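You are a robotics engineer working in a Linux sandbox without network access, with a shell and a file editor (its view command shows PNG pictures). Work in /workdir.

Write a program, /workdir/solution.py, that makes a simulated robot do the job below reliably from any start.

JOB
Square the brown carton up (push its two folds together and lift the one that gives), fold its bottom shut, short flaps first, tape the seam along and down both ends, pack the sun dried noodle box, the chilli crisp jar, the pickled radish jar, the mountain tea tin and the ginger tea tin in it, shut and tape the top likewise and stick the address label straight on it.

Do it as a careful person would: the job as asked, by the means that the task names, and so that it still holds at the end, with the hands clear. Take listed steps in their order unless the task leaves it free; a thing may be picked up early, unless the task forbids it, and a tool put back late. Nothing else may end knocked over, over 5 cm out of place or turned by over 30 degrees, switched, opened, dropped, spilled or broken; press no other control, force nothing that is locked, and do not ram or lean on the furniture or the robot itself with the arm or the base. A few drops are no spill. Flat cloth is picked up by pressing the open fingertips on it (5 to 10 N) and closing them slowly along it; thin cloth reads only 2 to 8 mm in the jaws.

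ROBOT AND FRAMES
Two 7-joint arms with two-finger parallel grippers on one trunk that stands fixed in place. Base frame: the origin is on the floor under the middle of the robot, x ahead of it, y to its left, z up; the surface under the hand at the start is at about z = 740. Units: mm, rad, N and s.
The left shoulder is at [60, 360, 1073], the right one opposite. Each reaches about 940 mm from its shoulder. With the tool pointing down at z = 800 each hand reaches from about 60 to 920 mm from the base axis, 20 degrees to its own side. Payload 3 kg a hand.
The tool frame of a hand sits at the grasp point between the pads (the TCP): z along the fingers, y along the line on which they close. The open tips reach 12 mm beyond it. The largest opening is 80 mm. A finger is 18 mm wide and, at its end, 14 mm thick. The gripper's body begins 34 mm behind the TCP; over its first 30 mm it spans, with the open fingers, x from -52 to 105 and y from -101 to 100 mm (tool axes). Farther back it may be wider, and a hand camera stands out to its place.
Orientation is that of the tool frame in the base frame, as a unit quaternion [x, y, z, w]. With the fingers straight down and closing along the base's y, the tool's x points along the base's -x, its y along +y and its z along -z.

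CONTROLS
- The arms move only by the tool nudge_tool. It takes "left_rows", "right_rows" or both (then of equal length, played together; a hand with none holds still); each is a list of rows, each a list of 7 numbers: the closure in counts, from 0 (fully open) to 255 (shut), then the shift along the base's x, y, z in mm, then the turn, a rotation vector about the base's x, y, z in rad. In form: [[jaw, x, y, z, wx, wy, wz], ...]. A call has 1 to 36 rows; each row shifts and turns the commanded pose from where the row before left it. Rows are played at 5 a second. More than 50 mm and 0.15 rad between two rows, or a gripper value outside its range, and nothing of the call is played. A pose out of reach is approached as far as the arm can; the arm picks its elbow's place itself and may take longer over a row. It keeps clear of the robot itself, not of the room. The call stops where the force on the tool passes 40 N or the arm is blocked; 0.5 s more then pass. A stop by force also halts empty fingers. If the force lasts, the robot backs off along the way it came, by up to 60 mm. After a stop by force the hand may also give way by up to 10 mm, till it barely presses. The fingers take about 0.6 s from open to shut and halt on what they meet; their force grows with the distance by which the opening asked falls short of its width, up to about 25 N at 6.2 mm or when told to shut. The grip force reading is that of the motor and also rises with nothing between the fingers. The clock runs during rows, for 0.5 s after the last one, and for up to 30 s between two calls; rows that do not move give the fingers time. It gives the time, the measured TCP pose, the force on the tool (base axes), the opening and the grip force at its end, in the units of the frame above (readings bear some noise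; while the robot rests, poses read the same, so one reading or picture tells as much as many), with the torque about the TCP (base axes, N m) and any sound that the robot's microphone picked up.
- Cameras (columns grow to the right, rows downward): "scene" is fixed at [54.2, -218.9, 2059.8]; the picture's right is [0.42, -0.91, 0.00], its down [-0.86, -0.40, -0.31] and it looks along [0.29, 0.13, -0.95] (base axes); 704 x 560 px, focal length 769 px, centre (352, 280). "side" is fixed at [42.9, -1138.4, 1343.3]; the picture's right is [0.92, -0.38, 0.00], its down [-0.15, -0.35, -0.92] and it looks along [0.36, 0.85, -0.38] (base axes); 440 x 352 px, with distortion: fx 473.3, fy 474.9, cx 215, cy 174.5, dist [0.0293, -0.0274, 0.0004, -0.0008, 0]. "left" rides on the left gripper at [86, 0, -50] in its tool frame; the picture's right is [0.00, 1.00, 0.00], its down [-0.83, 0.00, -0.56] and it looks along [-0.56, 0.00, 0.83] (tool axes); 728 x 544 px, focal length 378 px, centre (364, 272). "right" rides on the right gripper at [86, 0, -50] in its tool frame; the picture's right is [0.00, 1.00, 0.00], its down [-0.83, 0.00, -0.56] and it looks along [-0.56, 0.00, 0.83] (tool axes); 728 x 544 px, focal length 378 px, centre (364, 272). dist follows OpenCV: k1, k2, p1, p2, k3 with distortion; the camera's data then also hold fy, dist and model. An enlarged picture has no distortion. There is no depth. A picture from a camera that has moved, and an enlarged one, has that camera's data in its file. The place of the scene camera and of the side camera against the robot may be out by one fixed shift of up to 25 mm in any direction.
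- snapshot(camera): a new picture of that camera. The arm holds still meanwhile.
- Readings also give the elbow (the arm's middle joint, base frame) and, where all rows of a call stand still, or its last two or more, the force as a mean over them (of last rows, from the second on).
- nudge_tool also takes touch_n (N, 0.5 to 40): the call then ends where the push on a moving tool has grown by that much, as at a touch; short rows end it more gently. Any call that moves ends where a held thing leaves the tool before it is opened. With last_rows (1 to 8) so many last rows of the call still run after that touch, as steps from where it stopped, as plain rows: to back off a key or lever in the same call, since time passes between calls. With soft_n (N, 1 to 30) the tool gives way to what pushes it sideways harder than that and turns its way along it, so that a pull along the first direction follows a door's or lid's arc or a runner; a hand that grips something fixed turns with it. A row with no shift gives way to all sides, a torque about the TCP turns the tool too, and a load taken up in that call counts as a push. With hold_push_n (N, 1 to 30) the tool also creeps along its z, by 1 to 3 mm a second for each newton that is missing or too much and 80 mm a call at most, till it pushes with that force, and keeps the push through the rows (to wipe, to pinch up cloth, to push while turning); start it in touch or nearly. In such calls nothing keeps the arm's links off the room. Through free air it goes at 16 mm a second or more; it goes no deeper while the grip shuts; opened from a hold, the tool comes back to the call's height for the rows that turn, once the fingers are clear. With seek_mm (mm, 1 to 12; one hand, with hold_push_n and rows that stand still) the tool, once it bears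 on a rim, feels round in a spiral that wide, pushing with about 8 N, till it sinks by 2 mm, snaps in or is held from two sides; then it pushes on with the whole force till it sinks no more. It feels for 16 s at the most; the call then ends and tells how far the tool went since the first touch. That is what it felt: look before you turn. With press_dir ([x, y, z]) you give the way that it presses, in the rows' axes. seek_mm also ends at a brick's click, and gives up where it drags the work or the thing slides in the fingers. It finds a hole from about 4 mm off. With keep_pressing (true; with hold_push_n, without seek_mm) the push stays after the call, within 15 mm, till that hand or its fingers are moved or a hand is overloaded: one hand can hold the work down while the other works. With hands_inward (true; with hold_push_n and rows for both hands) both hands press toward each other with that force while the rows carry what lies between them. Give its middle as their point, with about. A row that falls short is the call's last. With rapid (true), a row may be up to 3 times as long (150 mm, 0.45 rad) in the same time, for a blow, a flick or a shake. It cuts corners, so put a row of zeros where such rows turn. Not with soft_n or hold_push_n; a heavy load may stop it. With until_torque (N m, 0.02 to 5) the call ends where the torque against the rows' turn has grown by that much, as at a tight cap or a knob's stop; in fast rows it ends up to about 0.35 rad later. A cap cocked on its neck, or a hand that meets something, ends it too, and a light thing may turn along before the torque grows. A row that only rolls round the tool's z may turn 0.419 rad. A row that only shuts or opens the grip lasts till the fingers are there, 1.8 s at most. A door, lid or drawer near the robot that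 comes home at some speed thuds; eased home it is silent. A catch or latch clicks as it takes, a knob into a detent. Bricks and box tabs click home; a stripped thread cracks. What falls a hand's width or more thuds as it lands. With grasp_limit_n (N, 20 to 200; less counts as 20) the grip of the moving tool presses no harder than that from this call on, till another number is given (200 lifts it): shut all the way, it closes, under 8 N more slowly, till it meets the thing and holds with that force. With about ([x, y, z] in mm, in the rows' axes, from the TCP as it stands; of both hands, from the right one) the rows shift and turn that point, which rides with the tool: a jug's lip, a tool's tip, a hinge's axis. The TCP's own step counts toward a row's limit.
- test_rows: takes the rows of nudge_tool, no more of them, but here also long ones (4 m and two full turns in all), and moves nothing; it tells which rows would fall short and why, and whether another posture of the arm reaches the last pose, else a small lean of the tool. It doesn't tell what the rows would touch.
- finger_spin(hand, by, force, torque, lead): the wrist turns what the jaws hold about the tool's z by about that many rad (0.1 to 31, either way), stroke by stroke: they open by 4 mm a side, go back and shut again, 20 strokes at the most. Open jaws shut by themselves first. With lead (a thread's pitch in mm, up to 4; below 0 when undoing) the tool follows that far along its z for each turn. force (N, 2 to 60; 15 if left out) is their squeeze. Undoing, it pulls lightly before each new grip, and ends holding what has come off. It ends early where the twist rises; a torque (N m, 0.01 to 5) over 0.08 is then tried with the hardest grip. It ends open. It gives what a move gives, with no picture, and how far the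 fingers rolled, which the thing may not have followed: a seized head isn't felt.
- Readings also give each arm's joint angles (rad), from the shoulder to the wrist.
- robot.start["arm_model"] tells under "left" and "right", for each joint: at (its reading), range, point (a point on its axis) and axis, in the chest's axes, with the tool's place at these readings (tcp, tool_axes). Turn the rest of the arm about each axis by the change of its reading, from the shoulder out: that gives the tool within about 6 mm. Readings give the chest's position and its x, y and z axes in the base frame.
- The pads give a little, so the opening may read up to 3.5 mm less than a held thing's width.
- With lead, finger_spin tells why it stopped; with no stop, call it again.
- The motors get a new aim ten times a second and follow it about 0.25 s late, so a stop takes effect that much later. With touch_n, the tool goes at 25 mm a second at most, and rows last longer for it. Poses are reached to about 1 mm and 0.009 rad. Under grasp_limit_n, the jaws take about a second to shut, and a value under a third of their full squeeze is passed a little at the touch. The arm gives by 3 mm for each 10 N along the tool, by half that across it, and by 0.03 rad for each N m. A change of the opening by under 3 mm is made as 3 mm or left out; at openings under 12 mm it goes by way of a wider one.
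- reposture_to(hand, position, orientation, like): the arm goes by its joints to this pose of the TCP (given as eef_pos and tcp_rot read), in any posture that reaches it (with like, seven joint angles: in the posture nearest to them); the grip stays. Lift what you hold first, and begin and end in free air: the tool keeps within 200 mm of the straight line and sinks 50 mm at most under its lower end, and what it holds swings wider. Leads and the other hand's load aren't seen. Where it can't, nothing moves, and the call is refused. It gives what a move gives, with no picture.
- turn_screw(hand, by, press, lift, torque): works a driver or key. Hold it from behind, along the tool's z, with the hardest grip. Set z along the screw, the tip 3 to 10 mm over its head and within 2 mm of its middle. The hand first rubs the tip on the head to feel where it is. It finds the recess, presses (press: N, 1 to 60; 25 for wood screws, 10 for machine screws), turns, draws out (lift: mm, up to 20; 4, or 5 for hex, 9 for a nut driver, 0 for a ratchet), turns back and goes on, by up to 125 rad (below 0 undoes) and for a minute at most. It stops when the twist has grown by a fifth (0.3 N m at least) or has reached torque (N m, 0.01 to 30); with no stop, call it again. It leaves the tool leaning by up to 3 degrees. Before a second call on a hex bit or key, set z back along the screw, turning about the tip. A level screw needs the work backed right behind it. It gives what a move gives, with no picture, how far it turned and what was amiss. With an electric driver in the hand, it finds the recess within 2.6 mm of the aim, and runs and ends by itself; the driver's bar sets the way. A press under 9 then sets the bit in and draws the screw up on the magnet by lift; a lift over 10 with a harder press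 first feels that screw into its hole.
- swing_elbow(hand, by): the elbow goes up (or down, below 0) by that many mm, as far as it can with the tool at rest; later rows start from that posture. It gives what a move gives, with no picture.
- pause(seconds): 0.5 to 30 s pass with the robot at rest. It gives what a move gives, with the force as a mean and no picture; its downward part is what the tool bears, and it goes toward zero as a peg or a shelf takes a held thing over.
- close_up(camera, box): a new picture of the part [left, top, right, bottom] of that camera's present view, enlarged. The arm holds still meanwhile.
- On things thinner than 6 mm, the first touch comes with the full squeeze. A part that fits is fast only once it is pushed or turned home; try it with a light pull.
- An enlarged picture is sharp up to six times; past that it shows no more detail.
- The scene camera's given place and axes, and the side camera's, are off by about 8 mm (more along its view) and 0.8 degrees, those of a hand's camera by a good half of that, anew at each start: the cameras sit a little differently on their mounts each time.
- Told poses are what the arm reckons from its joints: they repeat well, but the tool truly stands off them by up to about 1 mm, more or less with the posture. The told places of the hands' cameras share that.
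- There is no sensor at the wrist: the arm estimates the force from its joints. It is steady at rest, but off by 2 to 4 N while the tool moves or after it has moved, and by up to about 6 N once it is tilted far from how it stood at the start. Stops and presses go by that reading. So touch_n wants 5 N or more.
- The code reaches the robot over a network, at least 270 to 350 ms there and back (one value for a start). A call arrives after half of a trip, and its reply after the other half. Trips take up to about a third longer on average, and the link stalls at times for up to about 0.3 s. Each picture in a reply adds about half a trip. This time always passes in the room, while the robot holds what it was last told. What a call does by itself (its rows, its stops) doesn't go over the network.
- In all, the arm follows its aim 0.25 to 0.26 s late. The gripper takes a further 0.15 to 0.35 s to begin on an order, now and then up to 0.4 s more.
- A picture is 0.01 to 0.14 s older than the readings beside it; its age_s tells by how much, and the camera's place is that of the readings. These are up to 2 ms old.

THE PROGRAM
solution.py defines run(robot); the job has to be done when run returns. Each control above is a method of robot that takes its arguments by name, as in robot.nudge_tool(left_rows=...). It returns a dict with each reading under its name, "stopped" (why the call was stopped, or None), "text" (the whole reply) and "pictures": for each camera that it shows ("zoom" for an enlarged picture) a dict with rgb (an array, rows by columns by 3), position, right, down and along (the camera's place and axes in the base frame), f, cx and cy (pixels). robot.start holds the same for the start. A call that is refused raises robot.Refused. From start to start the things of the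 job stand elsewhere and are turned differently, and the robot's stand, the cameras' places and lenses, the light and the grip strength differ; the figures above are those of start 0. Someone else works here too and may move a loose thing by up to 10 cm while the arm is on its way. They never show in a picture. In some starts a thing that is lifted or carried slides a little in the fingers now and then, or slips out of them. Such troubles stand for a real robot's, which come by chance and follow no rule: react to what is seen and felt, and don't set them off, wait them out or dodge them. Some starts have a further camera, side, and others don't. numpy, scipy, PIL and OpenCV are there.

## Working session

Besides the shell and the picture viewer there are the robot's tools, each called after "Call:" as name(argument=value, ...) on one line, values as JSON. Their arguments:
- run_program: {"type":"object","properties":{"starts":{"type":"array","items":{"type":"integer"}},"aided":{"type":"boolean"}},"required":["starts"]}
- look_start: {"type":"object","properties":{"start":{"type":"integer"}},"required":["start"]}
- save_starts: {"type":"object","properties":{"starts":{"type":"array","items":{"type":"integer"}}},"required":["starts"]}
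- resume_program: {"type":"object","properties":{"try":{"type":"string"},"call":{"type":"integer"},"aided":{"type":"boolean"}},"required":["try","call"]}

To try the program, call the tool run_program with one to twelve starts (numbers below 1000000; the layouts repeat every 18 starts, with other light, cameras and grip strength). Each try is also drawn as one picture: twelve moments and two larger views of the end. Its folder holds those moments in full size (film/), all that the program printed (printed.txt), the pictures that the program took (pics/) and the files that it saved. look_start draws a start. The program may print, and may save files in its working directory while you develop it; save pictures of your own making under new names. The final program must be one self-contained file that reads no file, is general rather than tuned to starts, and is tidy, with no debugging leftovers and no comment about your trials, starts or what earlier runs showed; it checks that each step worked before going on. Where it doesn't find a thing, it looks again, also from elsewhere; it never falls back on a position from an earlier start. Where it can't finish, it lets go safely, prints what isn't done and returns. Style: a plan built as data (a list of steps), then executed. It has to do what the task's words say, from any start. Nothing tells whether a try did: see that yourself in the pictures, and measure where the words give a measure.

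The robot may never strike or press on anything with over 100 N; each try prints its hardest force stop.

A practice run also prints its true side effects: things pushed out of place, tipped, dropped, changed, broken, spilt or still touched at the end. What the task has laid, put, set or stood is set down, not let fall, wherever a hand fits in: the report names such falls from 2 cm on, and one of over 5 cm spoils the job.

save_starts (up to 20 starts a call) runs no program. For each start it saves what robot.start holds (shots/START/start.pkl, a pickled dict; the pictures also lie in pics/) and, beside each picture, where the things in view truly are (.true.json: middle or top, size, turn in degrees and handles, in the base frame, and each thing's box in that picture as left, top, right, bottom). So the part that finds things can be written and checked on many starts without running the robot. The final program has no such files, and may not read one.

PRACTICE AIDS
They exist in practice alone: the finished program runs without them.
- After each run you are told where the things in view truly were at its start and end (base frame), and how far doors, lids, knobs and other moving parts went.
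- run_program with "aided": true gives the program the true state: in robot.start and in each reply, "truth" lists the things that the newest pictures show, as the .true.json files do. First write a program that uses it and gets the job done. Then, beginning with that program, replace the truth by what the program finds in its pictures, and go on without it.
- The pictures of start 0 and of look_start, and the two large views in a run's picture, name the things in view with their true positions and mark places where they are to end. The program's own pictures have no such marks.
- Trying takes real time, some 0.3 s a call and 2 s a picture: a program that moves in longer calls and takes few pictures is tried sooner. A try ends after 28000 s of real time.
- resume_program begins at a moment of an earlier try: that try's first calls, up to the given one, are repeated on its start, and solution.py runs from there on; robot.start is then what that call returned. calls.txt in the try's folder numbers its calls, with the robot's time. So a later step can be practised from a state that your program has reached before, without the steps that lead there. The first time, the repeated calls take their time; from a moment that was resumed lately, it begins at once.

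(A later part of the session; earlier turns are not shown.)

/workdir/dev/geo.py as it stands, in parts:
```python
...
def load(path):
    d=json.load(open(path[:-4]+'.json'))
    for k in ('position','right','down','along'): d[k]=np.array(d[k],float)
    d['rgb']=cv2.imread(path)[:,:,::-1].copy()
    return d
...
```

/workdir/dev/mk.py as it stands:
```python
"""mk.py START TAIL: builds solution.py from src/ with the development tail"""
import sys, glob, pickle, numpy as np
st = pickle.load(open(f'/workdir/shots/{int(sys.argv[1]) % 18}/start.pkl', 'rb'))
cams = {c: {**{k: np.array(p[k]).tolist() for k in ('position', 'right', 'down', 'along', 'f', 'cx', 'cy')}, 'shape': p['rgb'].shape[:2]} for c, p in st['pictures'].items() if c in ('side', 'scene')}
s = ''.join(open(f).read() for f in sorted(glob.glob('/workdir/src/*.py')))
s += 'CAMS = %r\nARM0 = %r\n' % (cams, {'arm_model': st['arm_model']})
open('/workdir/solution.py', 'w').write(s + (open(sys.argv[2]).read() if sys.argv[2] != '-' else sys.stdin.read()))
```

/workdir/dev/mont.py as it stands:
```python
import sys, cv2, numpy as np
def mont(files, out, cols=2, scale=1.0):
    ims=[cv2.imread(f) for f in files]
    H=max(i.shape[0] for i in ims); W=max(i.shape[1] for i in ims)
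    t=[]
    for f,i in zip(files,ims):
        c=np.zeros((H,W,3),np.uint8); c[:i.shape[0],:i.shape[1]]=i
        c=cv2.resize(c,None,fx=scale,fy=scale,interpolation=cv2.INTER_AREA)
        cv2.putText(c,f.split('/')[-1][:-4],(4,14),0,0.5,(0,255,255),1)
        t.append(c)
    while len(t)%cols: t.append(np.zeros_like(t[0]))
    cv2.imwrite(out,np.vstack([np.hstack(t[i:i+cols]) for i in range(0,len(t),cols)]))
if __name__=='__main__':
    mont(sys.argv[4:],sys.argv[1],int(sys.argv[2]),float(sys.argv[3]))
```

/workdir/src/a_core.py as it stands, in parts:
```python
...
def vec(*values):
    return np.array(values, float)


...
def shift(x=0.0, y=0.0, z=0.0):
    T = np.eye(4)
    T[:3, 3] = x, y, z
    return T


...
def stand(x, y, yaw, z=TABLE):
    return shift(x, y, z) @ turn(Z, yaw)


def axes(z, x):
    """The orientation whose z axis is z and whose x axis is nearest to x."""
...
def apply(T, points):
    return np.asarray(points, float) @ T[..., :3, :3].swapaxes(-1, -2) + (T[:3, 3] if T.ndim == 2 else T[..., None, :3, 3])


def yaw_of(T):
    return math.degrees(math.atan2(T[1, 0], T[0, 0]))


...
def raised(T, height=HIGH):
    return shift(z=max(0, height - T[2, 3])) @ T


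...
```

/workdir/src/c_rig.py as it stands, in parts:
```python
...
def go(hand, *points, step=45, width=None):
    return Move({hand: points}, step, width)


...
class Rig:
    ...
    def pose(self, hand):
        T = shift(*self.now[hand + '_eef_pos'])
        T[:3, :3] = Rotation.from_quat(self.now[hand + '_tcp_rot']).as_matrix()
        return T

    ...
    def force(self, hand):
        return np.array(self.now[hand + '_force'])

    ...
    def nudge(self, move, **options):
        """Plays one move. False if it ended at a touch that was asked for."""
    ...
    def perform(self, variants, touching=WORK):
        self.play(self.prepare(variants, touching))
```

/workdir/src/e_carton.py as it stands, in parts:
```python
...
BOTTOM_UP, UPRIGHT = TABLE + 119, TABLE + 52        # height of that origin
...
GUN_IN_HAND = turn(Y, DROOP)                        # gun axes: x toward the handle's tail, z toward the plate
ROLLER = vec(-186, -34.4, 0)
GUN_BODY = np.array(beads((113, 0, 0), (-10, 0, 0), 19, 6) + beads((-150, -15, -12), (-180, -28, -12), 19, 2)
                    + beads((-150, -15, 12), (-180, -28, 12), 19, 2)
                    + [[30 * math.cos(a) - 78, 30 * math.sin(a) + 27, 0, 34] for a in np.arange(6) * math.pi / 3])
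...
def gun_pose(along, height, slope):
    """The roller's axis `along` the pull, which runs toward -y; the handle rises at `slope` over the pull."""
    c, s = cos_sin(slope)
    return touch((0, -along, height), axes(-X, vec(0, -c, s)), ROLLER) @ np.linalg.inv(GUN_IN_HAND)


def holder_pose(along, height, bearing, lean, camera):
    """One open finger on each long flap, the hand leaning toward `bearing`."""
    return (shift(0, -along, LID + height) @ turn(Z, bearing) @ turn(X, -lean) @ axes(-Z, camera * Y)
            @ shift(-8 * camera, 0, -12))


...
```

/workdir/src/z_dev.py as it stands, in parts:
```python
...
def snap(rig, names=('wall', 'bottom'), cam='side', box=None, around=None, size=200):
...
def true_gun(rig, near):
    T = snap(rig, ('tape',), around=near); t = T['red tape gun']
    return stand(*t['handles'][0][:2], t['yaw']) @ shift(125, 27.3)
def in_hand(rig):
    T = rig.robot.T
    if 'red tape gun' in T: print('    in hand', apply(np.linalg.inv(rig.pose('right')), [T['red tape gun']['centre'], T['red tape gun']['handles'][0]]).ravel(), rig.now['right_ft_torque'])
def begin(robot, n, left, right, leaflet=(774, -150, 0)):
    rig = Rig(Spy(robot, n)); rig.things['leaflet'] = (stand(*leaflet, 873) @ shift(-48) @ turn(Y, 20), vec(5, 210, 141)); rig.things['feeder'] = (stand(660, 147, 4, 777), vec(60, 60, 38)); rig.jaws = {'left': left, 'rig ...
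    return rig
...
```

Call:
resume_program(try="062_start11", call=175, aided=true)

```text
start 11: the program ran to its end; ended at 363 s after 17 calls; force stops 0; side effects: gp gun is still touched; picture: runs/063_start11/film.png
truly, at the start (base frame, mm): brown carton middle [378.0, -52.0, 742.0], turned -90.0 degrees; sun dried noodle box middle [630.0, -45.0, 760.0], turned -90.0 degrees; brown carton inside top [336.0, -52.0, 813.0], turned -90.0 degrees; chilli crisp jar middle [311.0, 208.0, 772.0], turned -33.0 degrees; pickled radish jar middle [332.0, 110.0, 772.0], turned 99.0 degrees; mountain tea tin middle [460.0, 184.0, 774.0], turned -88.0 degrees; ginger tea tin middle [518.0, 116.0, 774.0], turned -79.0 degrees; address label middle [625.0, 143.0, 815.0], turned -86.0 degrees; carton leaflet middle [774.0, -150.0, 873.0], turned -90.0 degrees; brown carton back top flap middle [462.0, -192.0, 751.0], turned to 0.0 degrees (shut 90.0, open 0.0); red tape gun middle [500.0, -369.0, 769.0], turned 7.0 degrees; brown carton right top flap middle [458.0, -222.0, 744.0], turned to -0.0 degrees (shut 90.0, open 0.0); brown carton front top flap middle [461.0, -52.0, 742.0], turned to 0.0 degrees (shut 90.0, open 0.0); brown carton left top flap middle [457.0, -22.0, 748.0], turned to 0.0 degrees (shut 90.0, open 0.0); brown carton back wall middle [378.0, -192.0, 751.0], turned to 178.0 degrees (shut 90.0, open 0.0); brown carton right wall middle [378.0, -222.0, 744.0], turned to 2.0 degrees (shut 90.0, open 0.0)
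truly, at the end (base frame, mm): brown carton middle [366.0, -126.0, 859.0], turned -103.0 degrees; sun dried noodle box middle [630.0, -45.0, 760.0], turned -90.0 degrees; brown carton inside top [436.0, -142.0, 901.0], turned -103.0 degrees; chilli crisp jar middle [311.0, 208.0, 772.0], turned -33.0 degrees; pickled radish jar middle [371.0, 225.0, 772.0], turned 99.0 degrees; mountain tea tin middle [442.0, 225.0, 774.0], turned -90.0 degrees; ginger tea tin middle [505.0, 225.0, 774.0], turned -90.0 degrees; address label middle [625.0, 143.0, 815.0], turned -86.0 degrees; red tape gun middle [418.0, -216.0, 1071.0], turned 77.0 degrees; brown carton front bottom flap middle [401.0, -134.0, 907.0], turned to 90.3 degrees (shut 90.0, open 0.0); brown carton left bottom flap middle [452.0, -78.0, 903.0], turned to 90.0 degrees (shut 90.0, open 0.0); brown carton right bottom flap middle [421.0, -206.0, 903.0], turned to 90.0 degrees (shut 90.0, open 0.0); brown carton left wall middle [459.0, -43.0, 859.0], turned to 90.3 degrees (shut 90.0, open 0.0); brown carton back bottom flap middle [471.0, -150.0, 907.0], turned to 90.3 degrees (shut 90.0, open 0.0); brown carton right wall middle [413.0, -241.0, 859.0], turned to 90.3 degrees (shut 90.0, open 0.0); brown carton front top flap middle [367.0, -126.0, 775.0], turned to 0.6 degrees (shut 90.0, open 0.0)
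truly, parts that move: brown carton back top flap turns from 90 (shut) to 0 (open) degrees: 0 at the start, 0 to 0 on the way, 0 at the end; brown carton right top flap turns from 90 (shut) to 0 (open) degrees: -0 at the start, -0 to -0 on the way, 0 at the end; brown carton front top flap turns from 90 (shut) to 0 (open) degrees: 0 at the start, 0 to 0.6 on the way, 0.6 at the end; brown carton left top flap turns from 90 (shut) to 0 (open) degrees: 0 at the start, 0 to 0 on the way, -0 at the end; brown carton back wall turns from 90 (shut) to 0 (open) degrees: 178 at the start, 89.7 to 178 on the way, 89.7 at the end; brown carton right wall turns from 90 (shut) to 0 (open) degrees: 2 at the start, 2 to 90.3 on the way, 90.3 at the end; brown carton right bottom flap turns from 90 (shut) to 0 (open) degrees: 89.4 at the start, 89.4 to 90 on the way, 90 at the end; brown carton front bottom flap turns from 90 (shut) to 0 (open) degrees: 86.1 at the start, 86.1 to 90.3 on the way, 90.3 at the end
176 r [ 466  -14 1107] F[ 2  5 13] w22 heard: rip
on lid [ 0.7  4.8 12.7] -0.35 [ 0.8 79.  65.9] 22.0
left away [ 3.1  3.8 13.1] -0.3 [ 1.  78.8 65.5] 22.0
182 SNAP back b 90; front b 90; left b 90; right b 90; red tape gun [467.0, -2.0, 1056.0] y-104.0 t90
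    in hand [-45.4  16.9  18.2  42.1   0.7 -12.9] [-0.29, 0.06, 0.04]
183 r [ 453  -68 1110] F[ 2  4 12] w22 heard: rip
(-40, 60, 90) [ 1.1  3.8 12.5] -0.28 [-0.2 40.  65.3] 22.0
185 r [ 441 -124 1113] F[ 3  4 17] w22 heard: rip
(0, 60, 85) [ 1.6  4.4 17.3] -0.01 [-0.3  1.2 65.7] 22.0
187 r [ 428 -179 1114] F[ 2  5 16] w22 heard: rip
(40, 60, 80) [ 0.5  5.  16.7] 0.36 [ -0.  -35.8  65.5] 22.0
189 r [ 412 -250 1109] F[2 4 8] w22 heard: rip, rip
(80, 60, 70) [1.  4.3 8.4] 0.73 [ -0.4 -75.5  64.3] 22.0
191 SNAP brown carton [366.0, -126.0, 859.0] y-103.0 t90; back b 90; front b 90; front t 1; inside [436.0, -142.0, 901.0] y-103.0 tNone; left b 90; left wall 90; right b 90; right wall 90; red tape gun [418.0, -216.0, 1071.0] y77.0 t90
    in hand [-44.9  18.4  17.2  43.3  -0.4 -12.8] [0.71, -0.05, 0.4]
```

```bash
cd /workdir; ls runs/063_start11/pics; python3 dev/mont.py pics/m.png 2 1 runs/063_start11/pics/*.png
```

```text
224_zoom.json
224_zoom.png
234_zoom.json
234_zoom.png
235_scene.json
235_scene.png
```

View /workdir/pics/m.png

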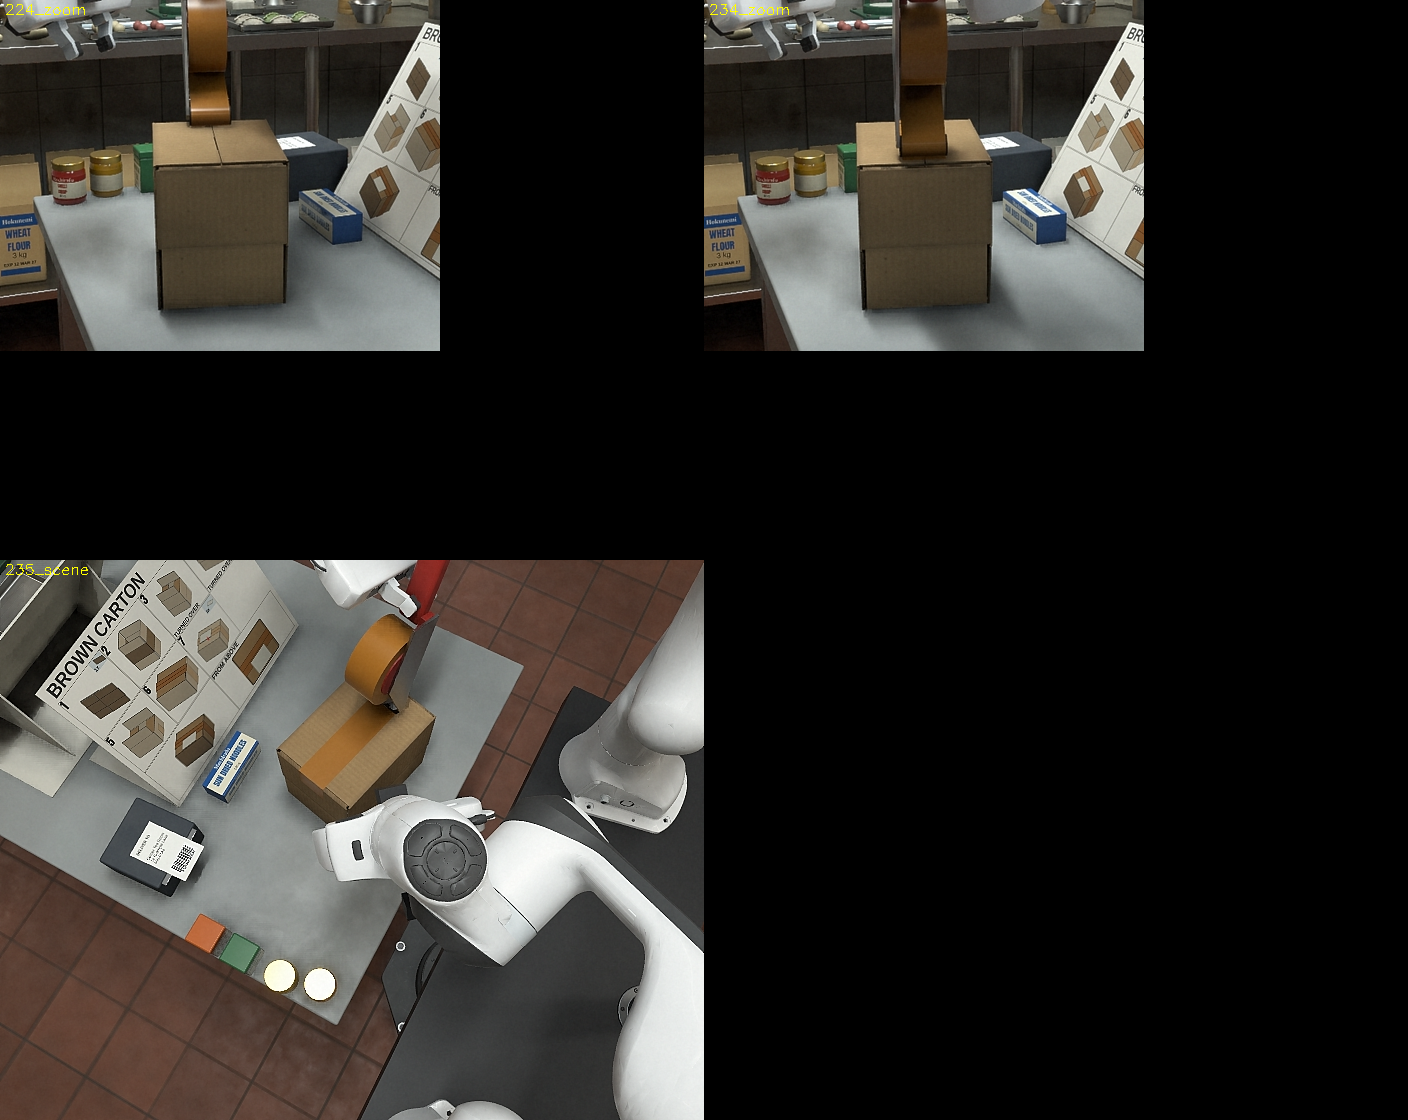

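```bash
cd /workdir; tail -5 runs/063_start11/calls.txt; cat > /tmp/t.py <<'E'
def run(robot):
    rig = begin(robot, 190, 50, 0); rig.load['right'] = GUN_BODY; rig.robot.loud = False
    F = stand(436, -142, -13, BOTTOM_UP)
    def G(*p, step=4): rig.nudge(go('right', *[F @ gun_pose(*q) for q in p], step=step))
    def L(*p, step=20): rig.nudge(go('left', *[F @ q for q in p], step=step))
    def hold(h): return holder_pose(62, h, 55, 25, 1)
    def rest(tag=''):
        r = rig.robot.pause(seconds=0.6); P = np.linalg.inv(F) @ rig.pose('right') @ GUN_IN_HAND
        print(tag, F[:3, :3].T @ vec(*r['right_force']), np.round(F[:3, 0] @ vec(*r['right_ft_torque']), 2), apply(P, ROLLER), r['right_grip_width'])
    snap(rig, (), cam='scene', around=F[:3, 3], size=160)
    for p in ((95, 60, 55), (104, 60, 40), (112, 58, 35), (115, 50, 35), (112, 40, 35), (110, 20, 35), (109, 0, 35)):
        G(p, step=4); rest(str(p))
        if p[1] in (58, 40, 0): snap(rig, ('tape', 'brown carton left wall', 'brown carton front bottom'), around=F[:3, 3], size=260); in_hand(rig); print(rig.robot.T['brown carton'])
    for p in ((110, 0, 45), (110, 0, 55), (110, 0, 65)):
        G(p, step=4); rest(str(p))
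    snap(rig, ('tape', 'bottom'), around=F[:3, 3], size=260); in_hand(rig); print(rig.robot.T['brown carton'])
    G((140, 0, 65), (150, 100, 65), step=10)
    snap(rig, ('tape', 'bottom'), around=F[:3, 3], size=200); in_hand(rig); print(rig.robot.T['brown carton'])
    snap(rig, (), cam='scene', around=F[:3, 3], size=160)
E
python3 dev/mk.py 11 /tmp/t.py
```

```text
188 357.7 s pause
189 360.6 s nudge_tool
190 362.0 s pause
191 362.3 s close_up
192 362.9 s snapshot
```

Call:
resume_program(try="063_start11", call=190, aided=true)

```text
start 11: the program ran to its end; ended at 409 s after 28 calls; force stops 0; side effects: gp gun is still touched; picture: runs/064_start11/film.png
truly, at the start (base frame, mm): brown carton middle [378.0, -52.0, 742.0], turned -90.0 degrees; sun dried noodle box middle [630.0, -45.0, 760.0], turned -90.0 degrees; brown carton inside top [336.0, -52.0, 813.0], turned -90.0 degrees; chilli crisp jar middle [311.0, 208.0, 772.0], turned -33.0 degrees; pickled radish jar middle [332.0, 110.0, 772.0], turned 99.0 degrees; mountain tea tin middle [460.0, 184.0, 774.0], turned -88.0 degrees; ginger tea tin middle [518.0, 116.0, 774.0], turned -79.0 degrees; address label middle [625.0, 143.0, 815.0], turned -86.0 degrees; carton leaflet middle [774.0, -150.0, 873.0], turned -90.0 degrees; brown carton back top flap middle [462.0, -192.0, 751.0], turned to 0.0 degrees (shut 90.0, open 0.0); red tape gun middle [500.0, -369.0, 769.0], turned 7.0 degrees; brown carton right top flap middle [458.0, -222.0, 744.0], turned to -0.0 degrees (shut 90.0, open 0.0); brown carton front top flap middle [461.0, -52.0, 742.0], turned to 0.0 degrees (shut 90.0, open 0.0); brown carton left top flap middle [457.0, -22.0, 748.0], turned to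 0.0 degrees (shut 90.0, open 0.0); brown carton back wall middle [378.0, -192.0, 751.0], turned to 178.0 degrees (shut 90.0, open 0.0); brown carton right wall middle [378.0, -222.0, 744.0], turned to 2.0 degrees (shut 90.0, open 0.0)
truly, at the end (base frame, mm): brown carton middle [370.0, -108.0, 859.0], turned -103.0 degrees; sun dried noodle box middle [630.0, -45.0, 760.0], turned -90.0 degrees; brown carton inside top [439.0, -125.0, 901.0], turned -103.0 degrees; chilli crisp jar middle [311.0, 208.0, 772.0], turned -33.0 degrees; pickled radish jar middle [371.0, 225.0, 772.0], turned 99.0 degrees; mountain tea tin middle [442.0, 225.0, 774.0], turned -90.0 degrees; ginger tea tin middle [505.0, 225.0, 774.0], turned -90.0 degrees; address label middle [625.0, 143.0, 815.0], turned -86.0 degrees; red tape gun middle [397.0, -301.0, 1101.0], turned 77.0 degrees; brown carton front bottom flap middle [404.0, -116.0, 907.0], turned to 90.3 degrees (shut 90.0, open 0.0); brown carton left bottom flap middle [455.0, -60.0, 903.0], turned to 90.0 degrees (shut 90.0, open 0.0); brown carton left wall middle [463.0, -25.0, 859.0], turned to 90.3 degrees (shut 90.0, open 0.0); brown carton back bottom flap middle [475.0, -132.0, 907.0], turned to 90.3 degrees (shut 90.0, open 0.0); brown carton right bottom flap middle [424.0, -189.0, 903.0], turned to 90.0 degrees (shut 90.0, open 0.0); brown carton front top flap middle [370.0, -108.0, 775.0], turned to 1.1 degrees (shut 90.0, open 0.0); brown carton left top flap middle [463.0, -25.0, 779.0], turned to -0.0 degrees (shut 90.0, open 0.0)
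truly, parts that move: brown carton back top flap turns from 90 (shut) to 0 (open) degrees: 0 at the start, 0 to 0 on the way, 0 at the end; brown carton right top flap turns from 90 (shut) to 0 (open) degrees: -0 at the start, -0 to -0 on the way, -0 at the end; brown carton front top flap turns from 90 (shut) to 0 (open) degrees: 0 at the start, 0 to 1.2 on the way, 1.1 at the end; brown carton left top flap turns from 90 (shut) to 0 (open) degrees: 0 at the start, 0 to 0 on the way, -0 at the end; brown carton back wall turns from 90 (shut) to 0 (open) degrees: 178 at the start, 89.7 to 178 on the way, 89.7 at the end; brown carton right wall turns from 90 (shut) to 0 (open) degrees: 2 at the start, 2 to 90.3 on the way, 90.3 at the end; brown carton right bottom flap turns from 90 (shut) to 0 (open) degrees: 90 at the start, 90 to 90 on the way, 90 at the end; brown carton front bottom flap turns from 90 (shut) to 0 (open) degrees: 90.3 at the start, 90.3 to 90.3 on the way, 90.3 at the end
191 SNAP 
(95, 60, 55) [1.5 2.1 6.4] 0.56 [ -0.7 -94.5  58.6] 22.8
194 r [ 384 -362 1062] F[2 3 3] w23 heard: rip
(104, 60, 40) [1.3 2.9 2.4] 0.38 [  -1.4 -107.    56. ] 22.8
(112, 58, 35) [ 1.5  4.3 -1.8] -0.21 [  -2.1 -117.8   49. ] 22.4
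198 SNAP front b 90; left wall 90; red tape gun [389.0, -333.0, 1032.0] y77.0 t90
    in hand [-45.4  17.6  17.3  44.1   1.8 -13.2] [-0.14, 0.12, 0.42]
{'name': 'brown carton', 'centre': [367.0, -118.0, 859.0], 'size': [200.0, 96.0, 4.0], 'yaw': -103.0, 'tilt': 90, 'foot_top_z': [811.0, 907.0]}
(115, 50, 35) [ 2.6  3.  -3.1] -0.08 [  -1.3 -119.    43.3] 22.4
(112, 40, 35) [ 0.9  2.8 -0.9] 0.05 [  -1.9 -115.6   33.4] 22.4
203 SNAP front b 90; left wall 90; red tape gun [389.0, -333.0, 1015.0] y77.0 t90
    in hand [-45.1  16.6  16.8  43.9   1.  -13.8] [0.04, -0.08, 0.27]
{'name': 'brown carton', 'centre': [367.0, -118.0, 859.0], 'size': [200.0, 96.0, 4.0], 'yaw': -103.0, 'tilt': 90, 'foot_top_z': [811.0, 907.0]}
(110, 20, 35) [ 1.9  3.  -1.9] -0.03 [  -1.1 -113.9   13.5] 22.4
(109, 0, 35) [ 2.8  3.4 -2.7] -0.02 [  -1.9 -112.8   -6.5] 22.0
208 SNAP front b 90; left wall 90; red tape gun [389.0, -331.0, 975.0] y77.0 t90
    in hand [-44.4  16.1  17.   43.9   1.1 -13.2] [-0.01, 0.02, 0.38]
{'name': 'brown carton', 'centre': [367.0, -118.0, 859.0], 'size': [200.0, 96.0, 4.0], 'yaw': -103.0, 'tilt': 90, 'foot_top_z': [811.0, 907.0]}
(110, 0, 45) [ 1.8  3.6 -3. ] -0.19 [  -1.7 -114.3   -5.9] 22.0
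(110, 0, 55) [ 1.4  3.2 -1. ] 0.12 [  -2.1 -113.9   -5.2] 22.0
(110, 0, 65) [ 0.7  2.  -2.3] -0.02 [  -2.1 -113.8   -4.8] 22.0
215 SNAP back b 90; front b 90; left b 90; right b 90; red tape gun [405.0, -262.0, 1001.0] y77.0 t90
    in hand [-44.7  16.2  17.2  43.5   0.7 -13.6] [-0.05, -0.11, 0.07]
{'name': 'brown carton', 'centre': [370.0, -108.0, 859.0], 'size': [200.0, 96.0, 4.0], 'yaw': -103.0, 'tilt': 90, 'foot_top_z': [811.0, 907.0]}
217 SNAP back b 90; front b 90; left b 90; right b 90; red tape gun [397.0, -301.0, 1101.0] y78.0 t90
    in hand [-45.3  16.2  16.5  43.2   0.6 -13.6] [0.02, 0.25, 0.12]
{'name': 'brown carton', 'centre': [370.0, -108.0, 859.0], 'size': [200.0, 96.0, 4.0], 'yaw': -103.0, 'tilt': 90, 'foot_top_z': [811.0, 907.0]}
218 SNAP
```

```bash
cd /workdir; python3 dev/mont.py pics/m.png 3 1 runs/064_start11/pics/*.png
```

```text
(no output)
```

View /workdir/pics/m.png

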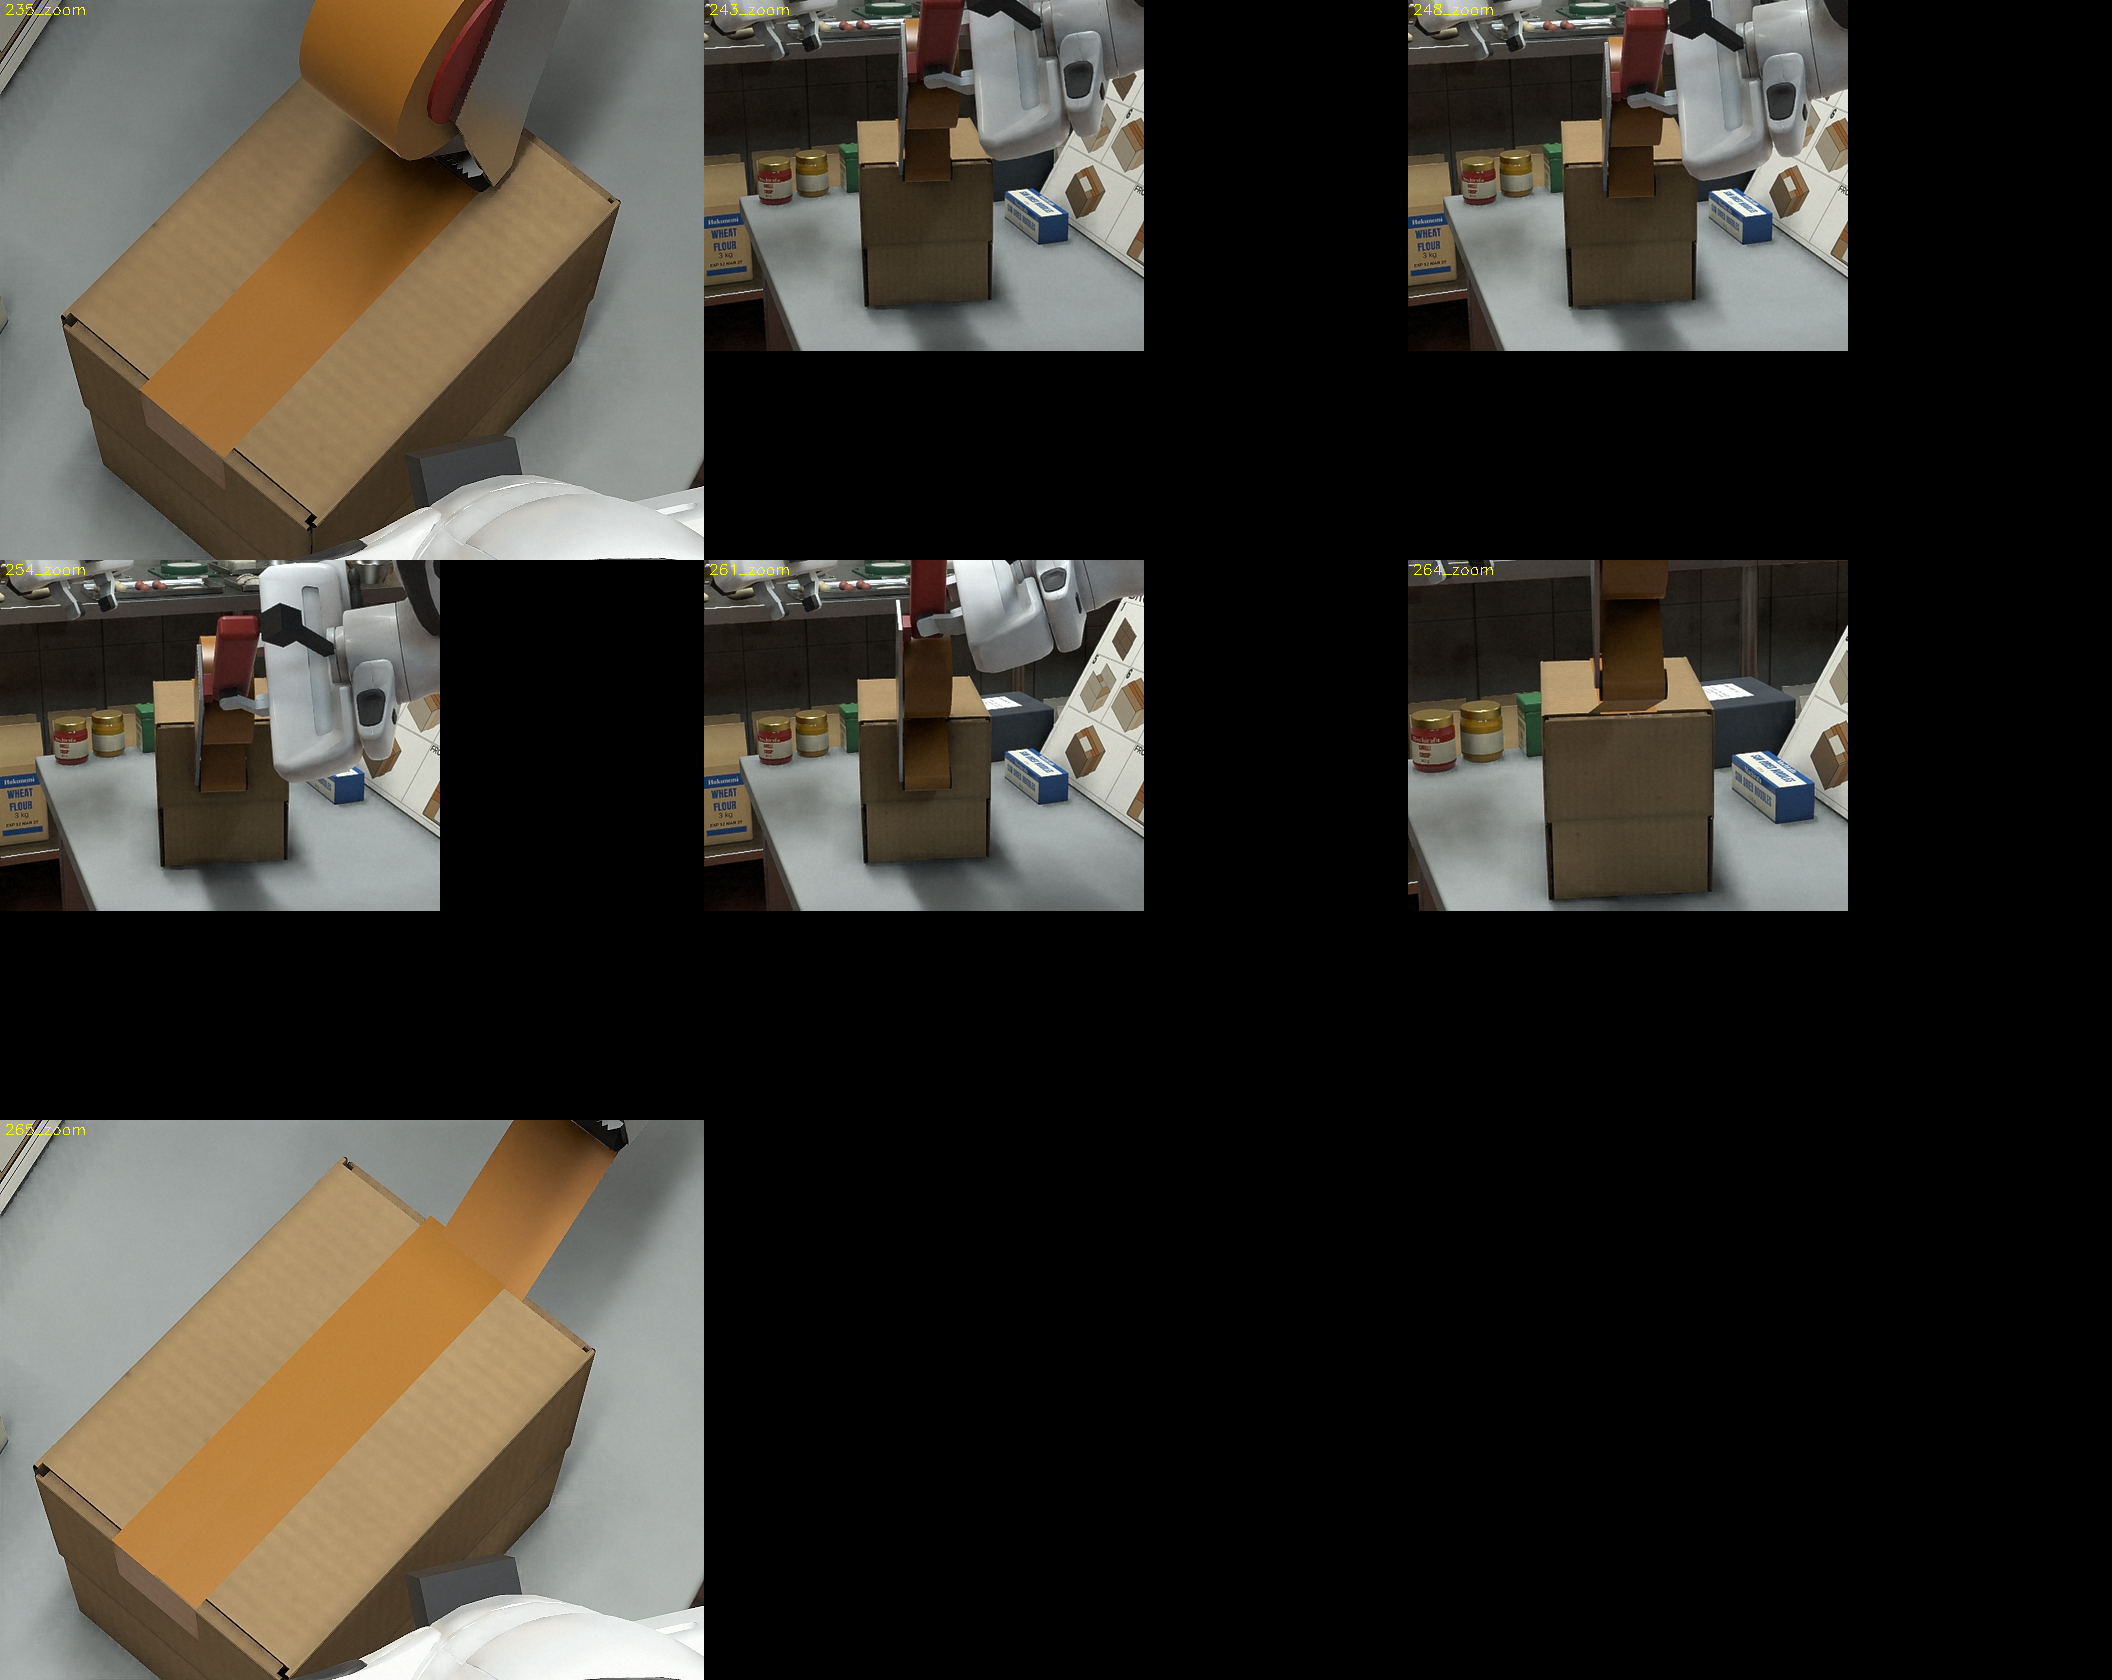

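```bash
cd /workdir; cat > /tmp/t.py <<'E'
def run(robot):
    rig = begin(robot, 190, 50, 0); rig.load['right'] = GUN_BODY; rig.robot.loud = False
    F = stand(436, -142, -13, BOTTOM_UP)
    def G(*p, step=4): rig.nudge(go('right', *[F @ gun_pose(*q) for q in p], step=step))
    def L(*p, step=20): rig.nudge(go('left', *[(F @ q[0], q[1]) if isinstance(q, tuple) else F @ q for q in p], step=step))
    def hold(h): return holder_pose(-70, h, 0, 0, 1)
    def rest(tag=''):
        r = rig.robot.pause(seconds=0.6); P = np.linalg.inv(F) @ rig.pose('right') @ GUN_IN_HAND
        print(tag, F[:3, :3].T @ vec(*r['right_force']), np.round(F[:3, 0] @ vec(*r['right_ft_torque']), 2), apply(P, ROLLER), r['right_grip_width'], F[:3, :3].T @ rig.force('left'))
    L((hold(50), 64), step=30); L(hold(5), hold(-5), step=5); rest('held')
    for p in ((92, 60, 55), (102, 60, 40), (110, 58, 30), (113, 50, 30), (112, 40, 30), (111, 30, 30), (110, 20, 30), (109, 10, 30), (108, 0, 30)):
        G(p, step=4); rest(str(p))
    snap(rig, ('tape', 'brown carton left wall', 'brown carton front bottom'), around=F[:3, 3], size=260); in_hand(rig); print(rig.robot.T['brown carton'])
    for p in ((109, 0, 40), (109, 0, 48), (109, 0, 56), (109, 0, 64)):
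        G(p, step=4); rest(str(p))
        if 'heard' in rig.now['text']: break
    snap(rig, ('tape', 'bottom'), around=F[:3, 3], size=260); in_hand(rig); print(rig.robot.T['brown carton'])
    G((140, 0, 65), (160, 130, 65), step=10)
    snap(rig, ('tape', 'bottom'), around=F[:3, 3], size=200); in_hand(rig); print(rig.robot.T['brown carton'])
E
python3 dev/mk.py 11 /tmp/t.py
```

```text
(no output)
```

Call:
resume_program(try="063_start11", call=190, aided=true)

```text
start 11: the program ran to its end; ended at 423 s after 33 calls; force stops 0; side effects: gp carton back bottom is still touched; gp carton front bottom is still touched; gp gun is still touched; picture: runs/065_start11/film.png
truly, at the start (base frame, mm): brown carton middle [378.0, -52.0, 742.0], turned -90.0 degrees; sun dried noodle box middle [630.0, -45.0, 760.0], turned -90.0 degrees; brown carton inside top [336.0, -52.0, 813.0], turned -90.0 degrees; chilli crisp jar middle [311.0, 208.0, 772.0], turned -33.0 degrees; pickled radish jar middle [332.0, 110.0, 772.0], turned 99.0 degrees; mountain tea tin middle [460.0, 184.0, 774.0], turned -88.0 degrees; ginger tea tin middle [518.0, 116.0, 774.0], turned -79.0 degrees; address label middle [625.0, 143.0, 815.0], turned -86.0 degrees; carton leaflet middle [774.0, -150.0, 873.0], turned -90.0 degrees; brown carton back top flap middle [462.0, -192.0, 751.0], turned to 0.0 degrees (shut 90.0, open 0.0); red tape gun middle [500.0, -369.0, 769.0], turned 7.0 degrees; brown carton right top flap middle [458.0, -222.0, 744.0], turned to -0.0 degrees (shut 90.0, open 0.0); brown carton front top flap middle [461.0, -52.0, 742.0], turned to 0.0 degrees (shut 90.0, open 0.0); brown carton left top flap middle [457.0, -22.0, 748.0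], turned to 0.0 degrees (shut 90.0, open 0.0); brown carton back wall middle [378.0, -192.0, 751.0], turned to 178.0 degrees (shut 90.0, open 0.0); brown carton right wall middle [378.0, -222.0, 744.0], turned to 2.0 degrees (shut 90.0, open 0.0)
truly, at the end (base frame, mm): brown carton middle [369.0, -119.0, 859.0], turned -103.0 degrees; sun dried noodle box middle [630.0, -45.0, 760.0], turned -90.0 degrees; brown carton inside top [438.0, -135.0, 901.0], turned -103.0 degrees; chilli crisp jar middle [311.0, 208.0, 772.0], turned -33.0 degrees; pickled radish jar middle [371.0, 225.0, 772.0], turned 99.0 degrees; mountain tea tin middle [442.0, 225.0, 774.0], turned -90.0 degrees; ginger tea tin middle [505.0, 225.0, 774.0], turned -90.0 degrees; address label middle [625.0, 143.0, 815.0], turned -86.0 degrees; brown carton left bottom flap middle [454.0, -71.0, 903.0], turned to 90.0 degrees (shut 90.0, open 0.0); brown carton back bottom flap middle [474.0, -143.0, 907.0], turned to 90.3 degrees (shut 90.0, open 0.0); brown carton front bottom flap middle [403.0, -127.0, 907.0], turned to 90.3 degrees (shut 90.0, open 0.0); red tape gun middle [397.0, -313.0, 1138.0], turned 77.0 degrees; brown carton left wall middle [462.0, -36.0, 859.0], turned to 90.3 degrees (shut 90.0, open 0.0); brown carton back wall middle [509.0, -151.0, 859.0], turned to 89.7 degrees (shut 90.0, open 0.0); brown carton right bottom flap middle [423.0, -199.0, 903.0], turned to 90.0 degrees (shut 90.0, open 0.0); brown carton left top flap middle [462.0, -36.0, 779.0], turned to -0.0 degrees (shut 90.0, open 0.0)
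truly, parts that move: brown carton back top flap turns from 90 (shut) to 0 (open) degrees: 0 at the start, 0 to 0 on the way, 0 at the end; brown carton right top flap turns from 90 (shut) to 0 (open) degrees: -0 at the start, -0 to -0 on the way, -0 at the end; brown carton front top flap turns from 90 (shut) to 0 (open) degrees: 0 at the start, 0 to 0.7 on the way, 0.7 at the end; brown carton left top flap turns from 90 (shut) to 0 (open) degrees: 0 at the start, 0 to 0 on the way, -0 at the end; brown carton back wall turns from 90 (shut) to 0 (open) degrees: 178 at the start, 89.7 to 178 on the way, 89.7 at the end; brown carton right wall turns from 90 (shut) to 0 (open) degrees: 2 at the start, 2 to 90.3 on the way, 90.3 at the end; brown carton front bottom flap turns from 90 (shut) to 0 (open) degrees: 90.3 at the start, 90.3 to 90.3 on the way, 90.3 at the end; brown carton left bottom flap turns from 90 (shut) to 0 (open) degrees: 90 at the start, 90 to 90 on the way, 90 at the end
held [0.8 3.7 9.3] 0.62 [  1.4 -75.9  64.5] 22.0 [-1.4  0.3 11. ]
(92, 60, 55) [2.9 3.4 5.7] 0.84 [ -0.5 -91.7  59.4] 22.8 [-0.6  1.2 12.2]
196 r [ 385 -359 1063] F[4 4 1] w23 heard: rip
(102, 60, 40) [3.2 4.9 1. ] 0.48 [  -1.  -104.8   56.4] 22.8 [ 1.4  1.4 11.4]
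(110, 58, 30) [ 2.2 -0.7  0. ] -0.26 [  -0.1 -115.3   53.1] 22.0 [ 1.1  1.4 11.9]
(113, 50, 30) [ 1.   2.7 -2.9] -0.33 [  -0.6 -118.5   41.7] 22.0 [ 0.8  1.3 11.9]
(112, 40, 30) [  1.2 -13.1  13.4] 0.57 [  -0.7 -117.8   40.2] 22.0 [ 0.6  4.1 11.3]
(111, 30, 30) [  0.3 -16.5  17.3] 0.68 [  -1.1 -117.9   31.8] 22.4 [ 0.   8.4 10.5]
(110, 20, 30) [  1.8 -15.8  14.6] 0.65 [  -0.7 -116.9   22.5] 23.6 [1.7 8.5 9.4]
(109, 10, 30) [ 2.1  2.9 -1.2] 0.08 [  -1.  -113.5    3.6] 23.6 [1.2 1.7 9. ]
(108, 0, 30) [ 0.7  2.9 -1.5] -0.1 [  -0.9 -112.3   -6. ] 23.6 [1.1 1.8 9. ]
212 SNAP front b 90; left wall 90; red tape gun [389.0, -346.0, 969.0] y76.0 t91
    in hand [-40.6  14.4  13.9  49.4   5.1 -14.8] [-0.11, -0.07, 0.23]
{'name': 'brown carton', 'centre': [369.0, -119.0, 859.0], 'size': [200.0, 96.0, 4.0], 'yaw': -103.0, 'tilt': 90, 'foot_top_z': [811.0, 907.0]}
(109, 0, 40) [ 1.3  3.1 -2.2] 0.01 [   0.2 -113.7   -4.7] 23.2 [1.4 1.5 8.9]
(109, 0, 48) [ 2.2  3.6 -1.8] -0.05 [  -0.1 -113.2   -3.5] 22.4 [0.5 1.7 9.8]
(109, 0, 56) [ 1.9  3.2 -2.9] 0.08 [   0.7 -113.6   -4.2] 22.0 [1.1 1.6 8.8]
219 r [ 401 -300 1040] F[ 2 -2  0] w22 heard: snap
(109, 0, 64) [ 2.2 -1.6 -0.3] -0.39 [   0.1 -116.8   -3. ] 22.0 [1.1 1.7 9. ]
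221 SNAP back b 90; front b 90; left b 90; right b 90; red tape gun [407.0, -267.0, 1008.0] y77.0 t90
    in hand [-39.9  17.3  14.9  49.    0.9 -15.4] [-0.35, 0.17, 0.22]
{'name': 'brown carton', 'centre': [369.0, -119.0, 859.0], 'size': [200.0, 96.0, 4.0], 'yaw': -103.0, 'tilt': 90, 'foot_top_z': [811.0, 907.0]}
223 SNAP back b 90; front b 90; left b 90; right b 90; red tape gun [397.0, -313.0, 1138.0] y77.0 t90
    in hand [-40.4  16.9  15.1  48.4   0.3 -15.3] [-0.08, 0.06, 0.51]
{'name': 'brown carton', 'centre': [369.0, -119.0, 859.0], 'size': [200.0, 96.0, 4.0], 'yaw': -103.0, 'tilt': 90, 'foot_top_z': [811.0, 907.0]}
```

```bash
cd /workdir; python3 dev/mont.py pics/m.png 3 1.3 runs/065_start11/pics/*.png
```

```text
(no output)
```

View /workdir/pics/m.png

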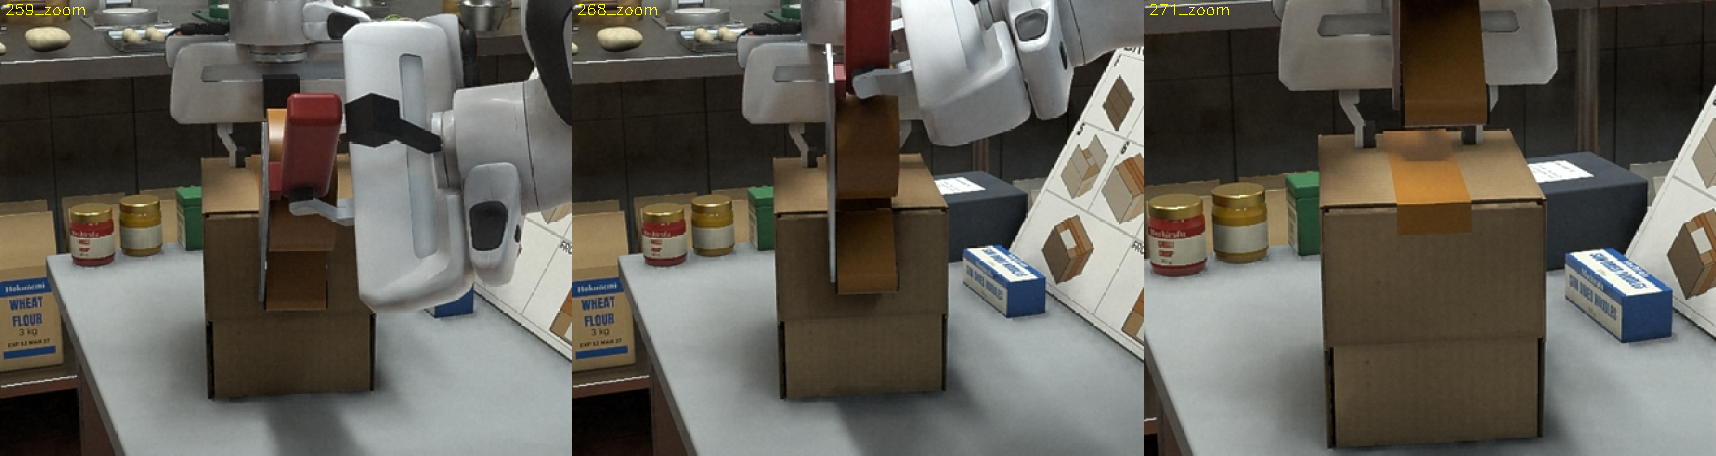

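```bash
cd /workdir; ls -t pics | head -40; cat dev/gun.py | head -60; cat dev/top.py
```

```text
m.png
m2.png
lay.png
m28.png
scenes2.png
scenes1.png
scenes0.png
DROOP = rot(Y, 19); ROLLER = DROOP @ V(-186, -34.4, 0)
def gun(B, v, z, e, u=0):
    R = B.Q @ fzx(X, V(0, *cs(e))) @ DROOP.T
    return B.P(u, v, z) - R @ ROLLER, R
def gunlook(b, B, cam='side', box=[60, 30, 330, 270]):
    b.snap(cam, ('tape', 'front bottom', 'back bottom'), box=box)
    print('      ', b.T.get('brown carton', {}).get('centre'), 'T', b.last['right_ft_torque'])
import json,cv2,numpy as np,sys
sys.path.insert(0,'dev')
from base import *
tiles=[]
for s in [int(a) for a in sys.argv[1:]]:
    im=cv2.imread(f'shots/{s}/pics/000_scene.png'); c=json.load(open(f'shots/{s}/pics/000_scene.json'))
    xs,ys=np.meshgrid(np.arange(1150,100,-3.),np.arange(550,-750,-3.),indexing='ij')
    uv=proj(c,np.stack([xs,ys,xs*0+742],-1)).astype(np.float32)
    o=cv2.remap(im,uv[...,0],uv[...,1],cv2.INTER_LINEAR)
    for x in range(200,1100,100): cv2.line(o,(0,(1150-x)//3),(8,(1150-x)//3),(0,255,255)); cv2.putText(o,str(x),(10,(1150-x)//3+4),0,.33,(0,255,255))
    for y in range(-600,600,200): cv2.putText(o,str(y),((550-y)//3-10,345),0,.33,(0,255,255))
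    cv2.putText(o,str(s),(380,25),0,.8,(0,255,255),2); tiles.append(o)
cv2.imwrite('pics/m.png',np.vstack([np.hstack(tiles[i:i+3]) for i in range(0,len(tiles),3)]))
```

```bash
cd /workdir; cat > /tmp/t.py <<'E'
def run(robot):
    rig = begin(robot, 0, 80, 80)
    g = true_gun(rig, vec(500, -369, 769)); print(g[:3, 3], yaw_of(g))
    cam = shift(86, 0, -50) @ axes(vec(-0.56, 0, 0.83), Y)
    for p in ((90, -30, 260), (20, -20, 330)):
        pose = g @ shift(*p) @ axes(-Z, Y) @ np.linalg.inv(cam)
        rig.perform([[go('right', raised(pose)), go('right', pose)]])
        r = rig.robot.close_up(camera='right', box=[164, 122, 564, 422])
    pickle.dump(g, open('g.pkl', 'wb'))
E
python3 dev/mk.py 11 /tmp/t.py
```

```text
(no output)
```

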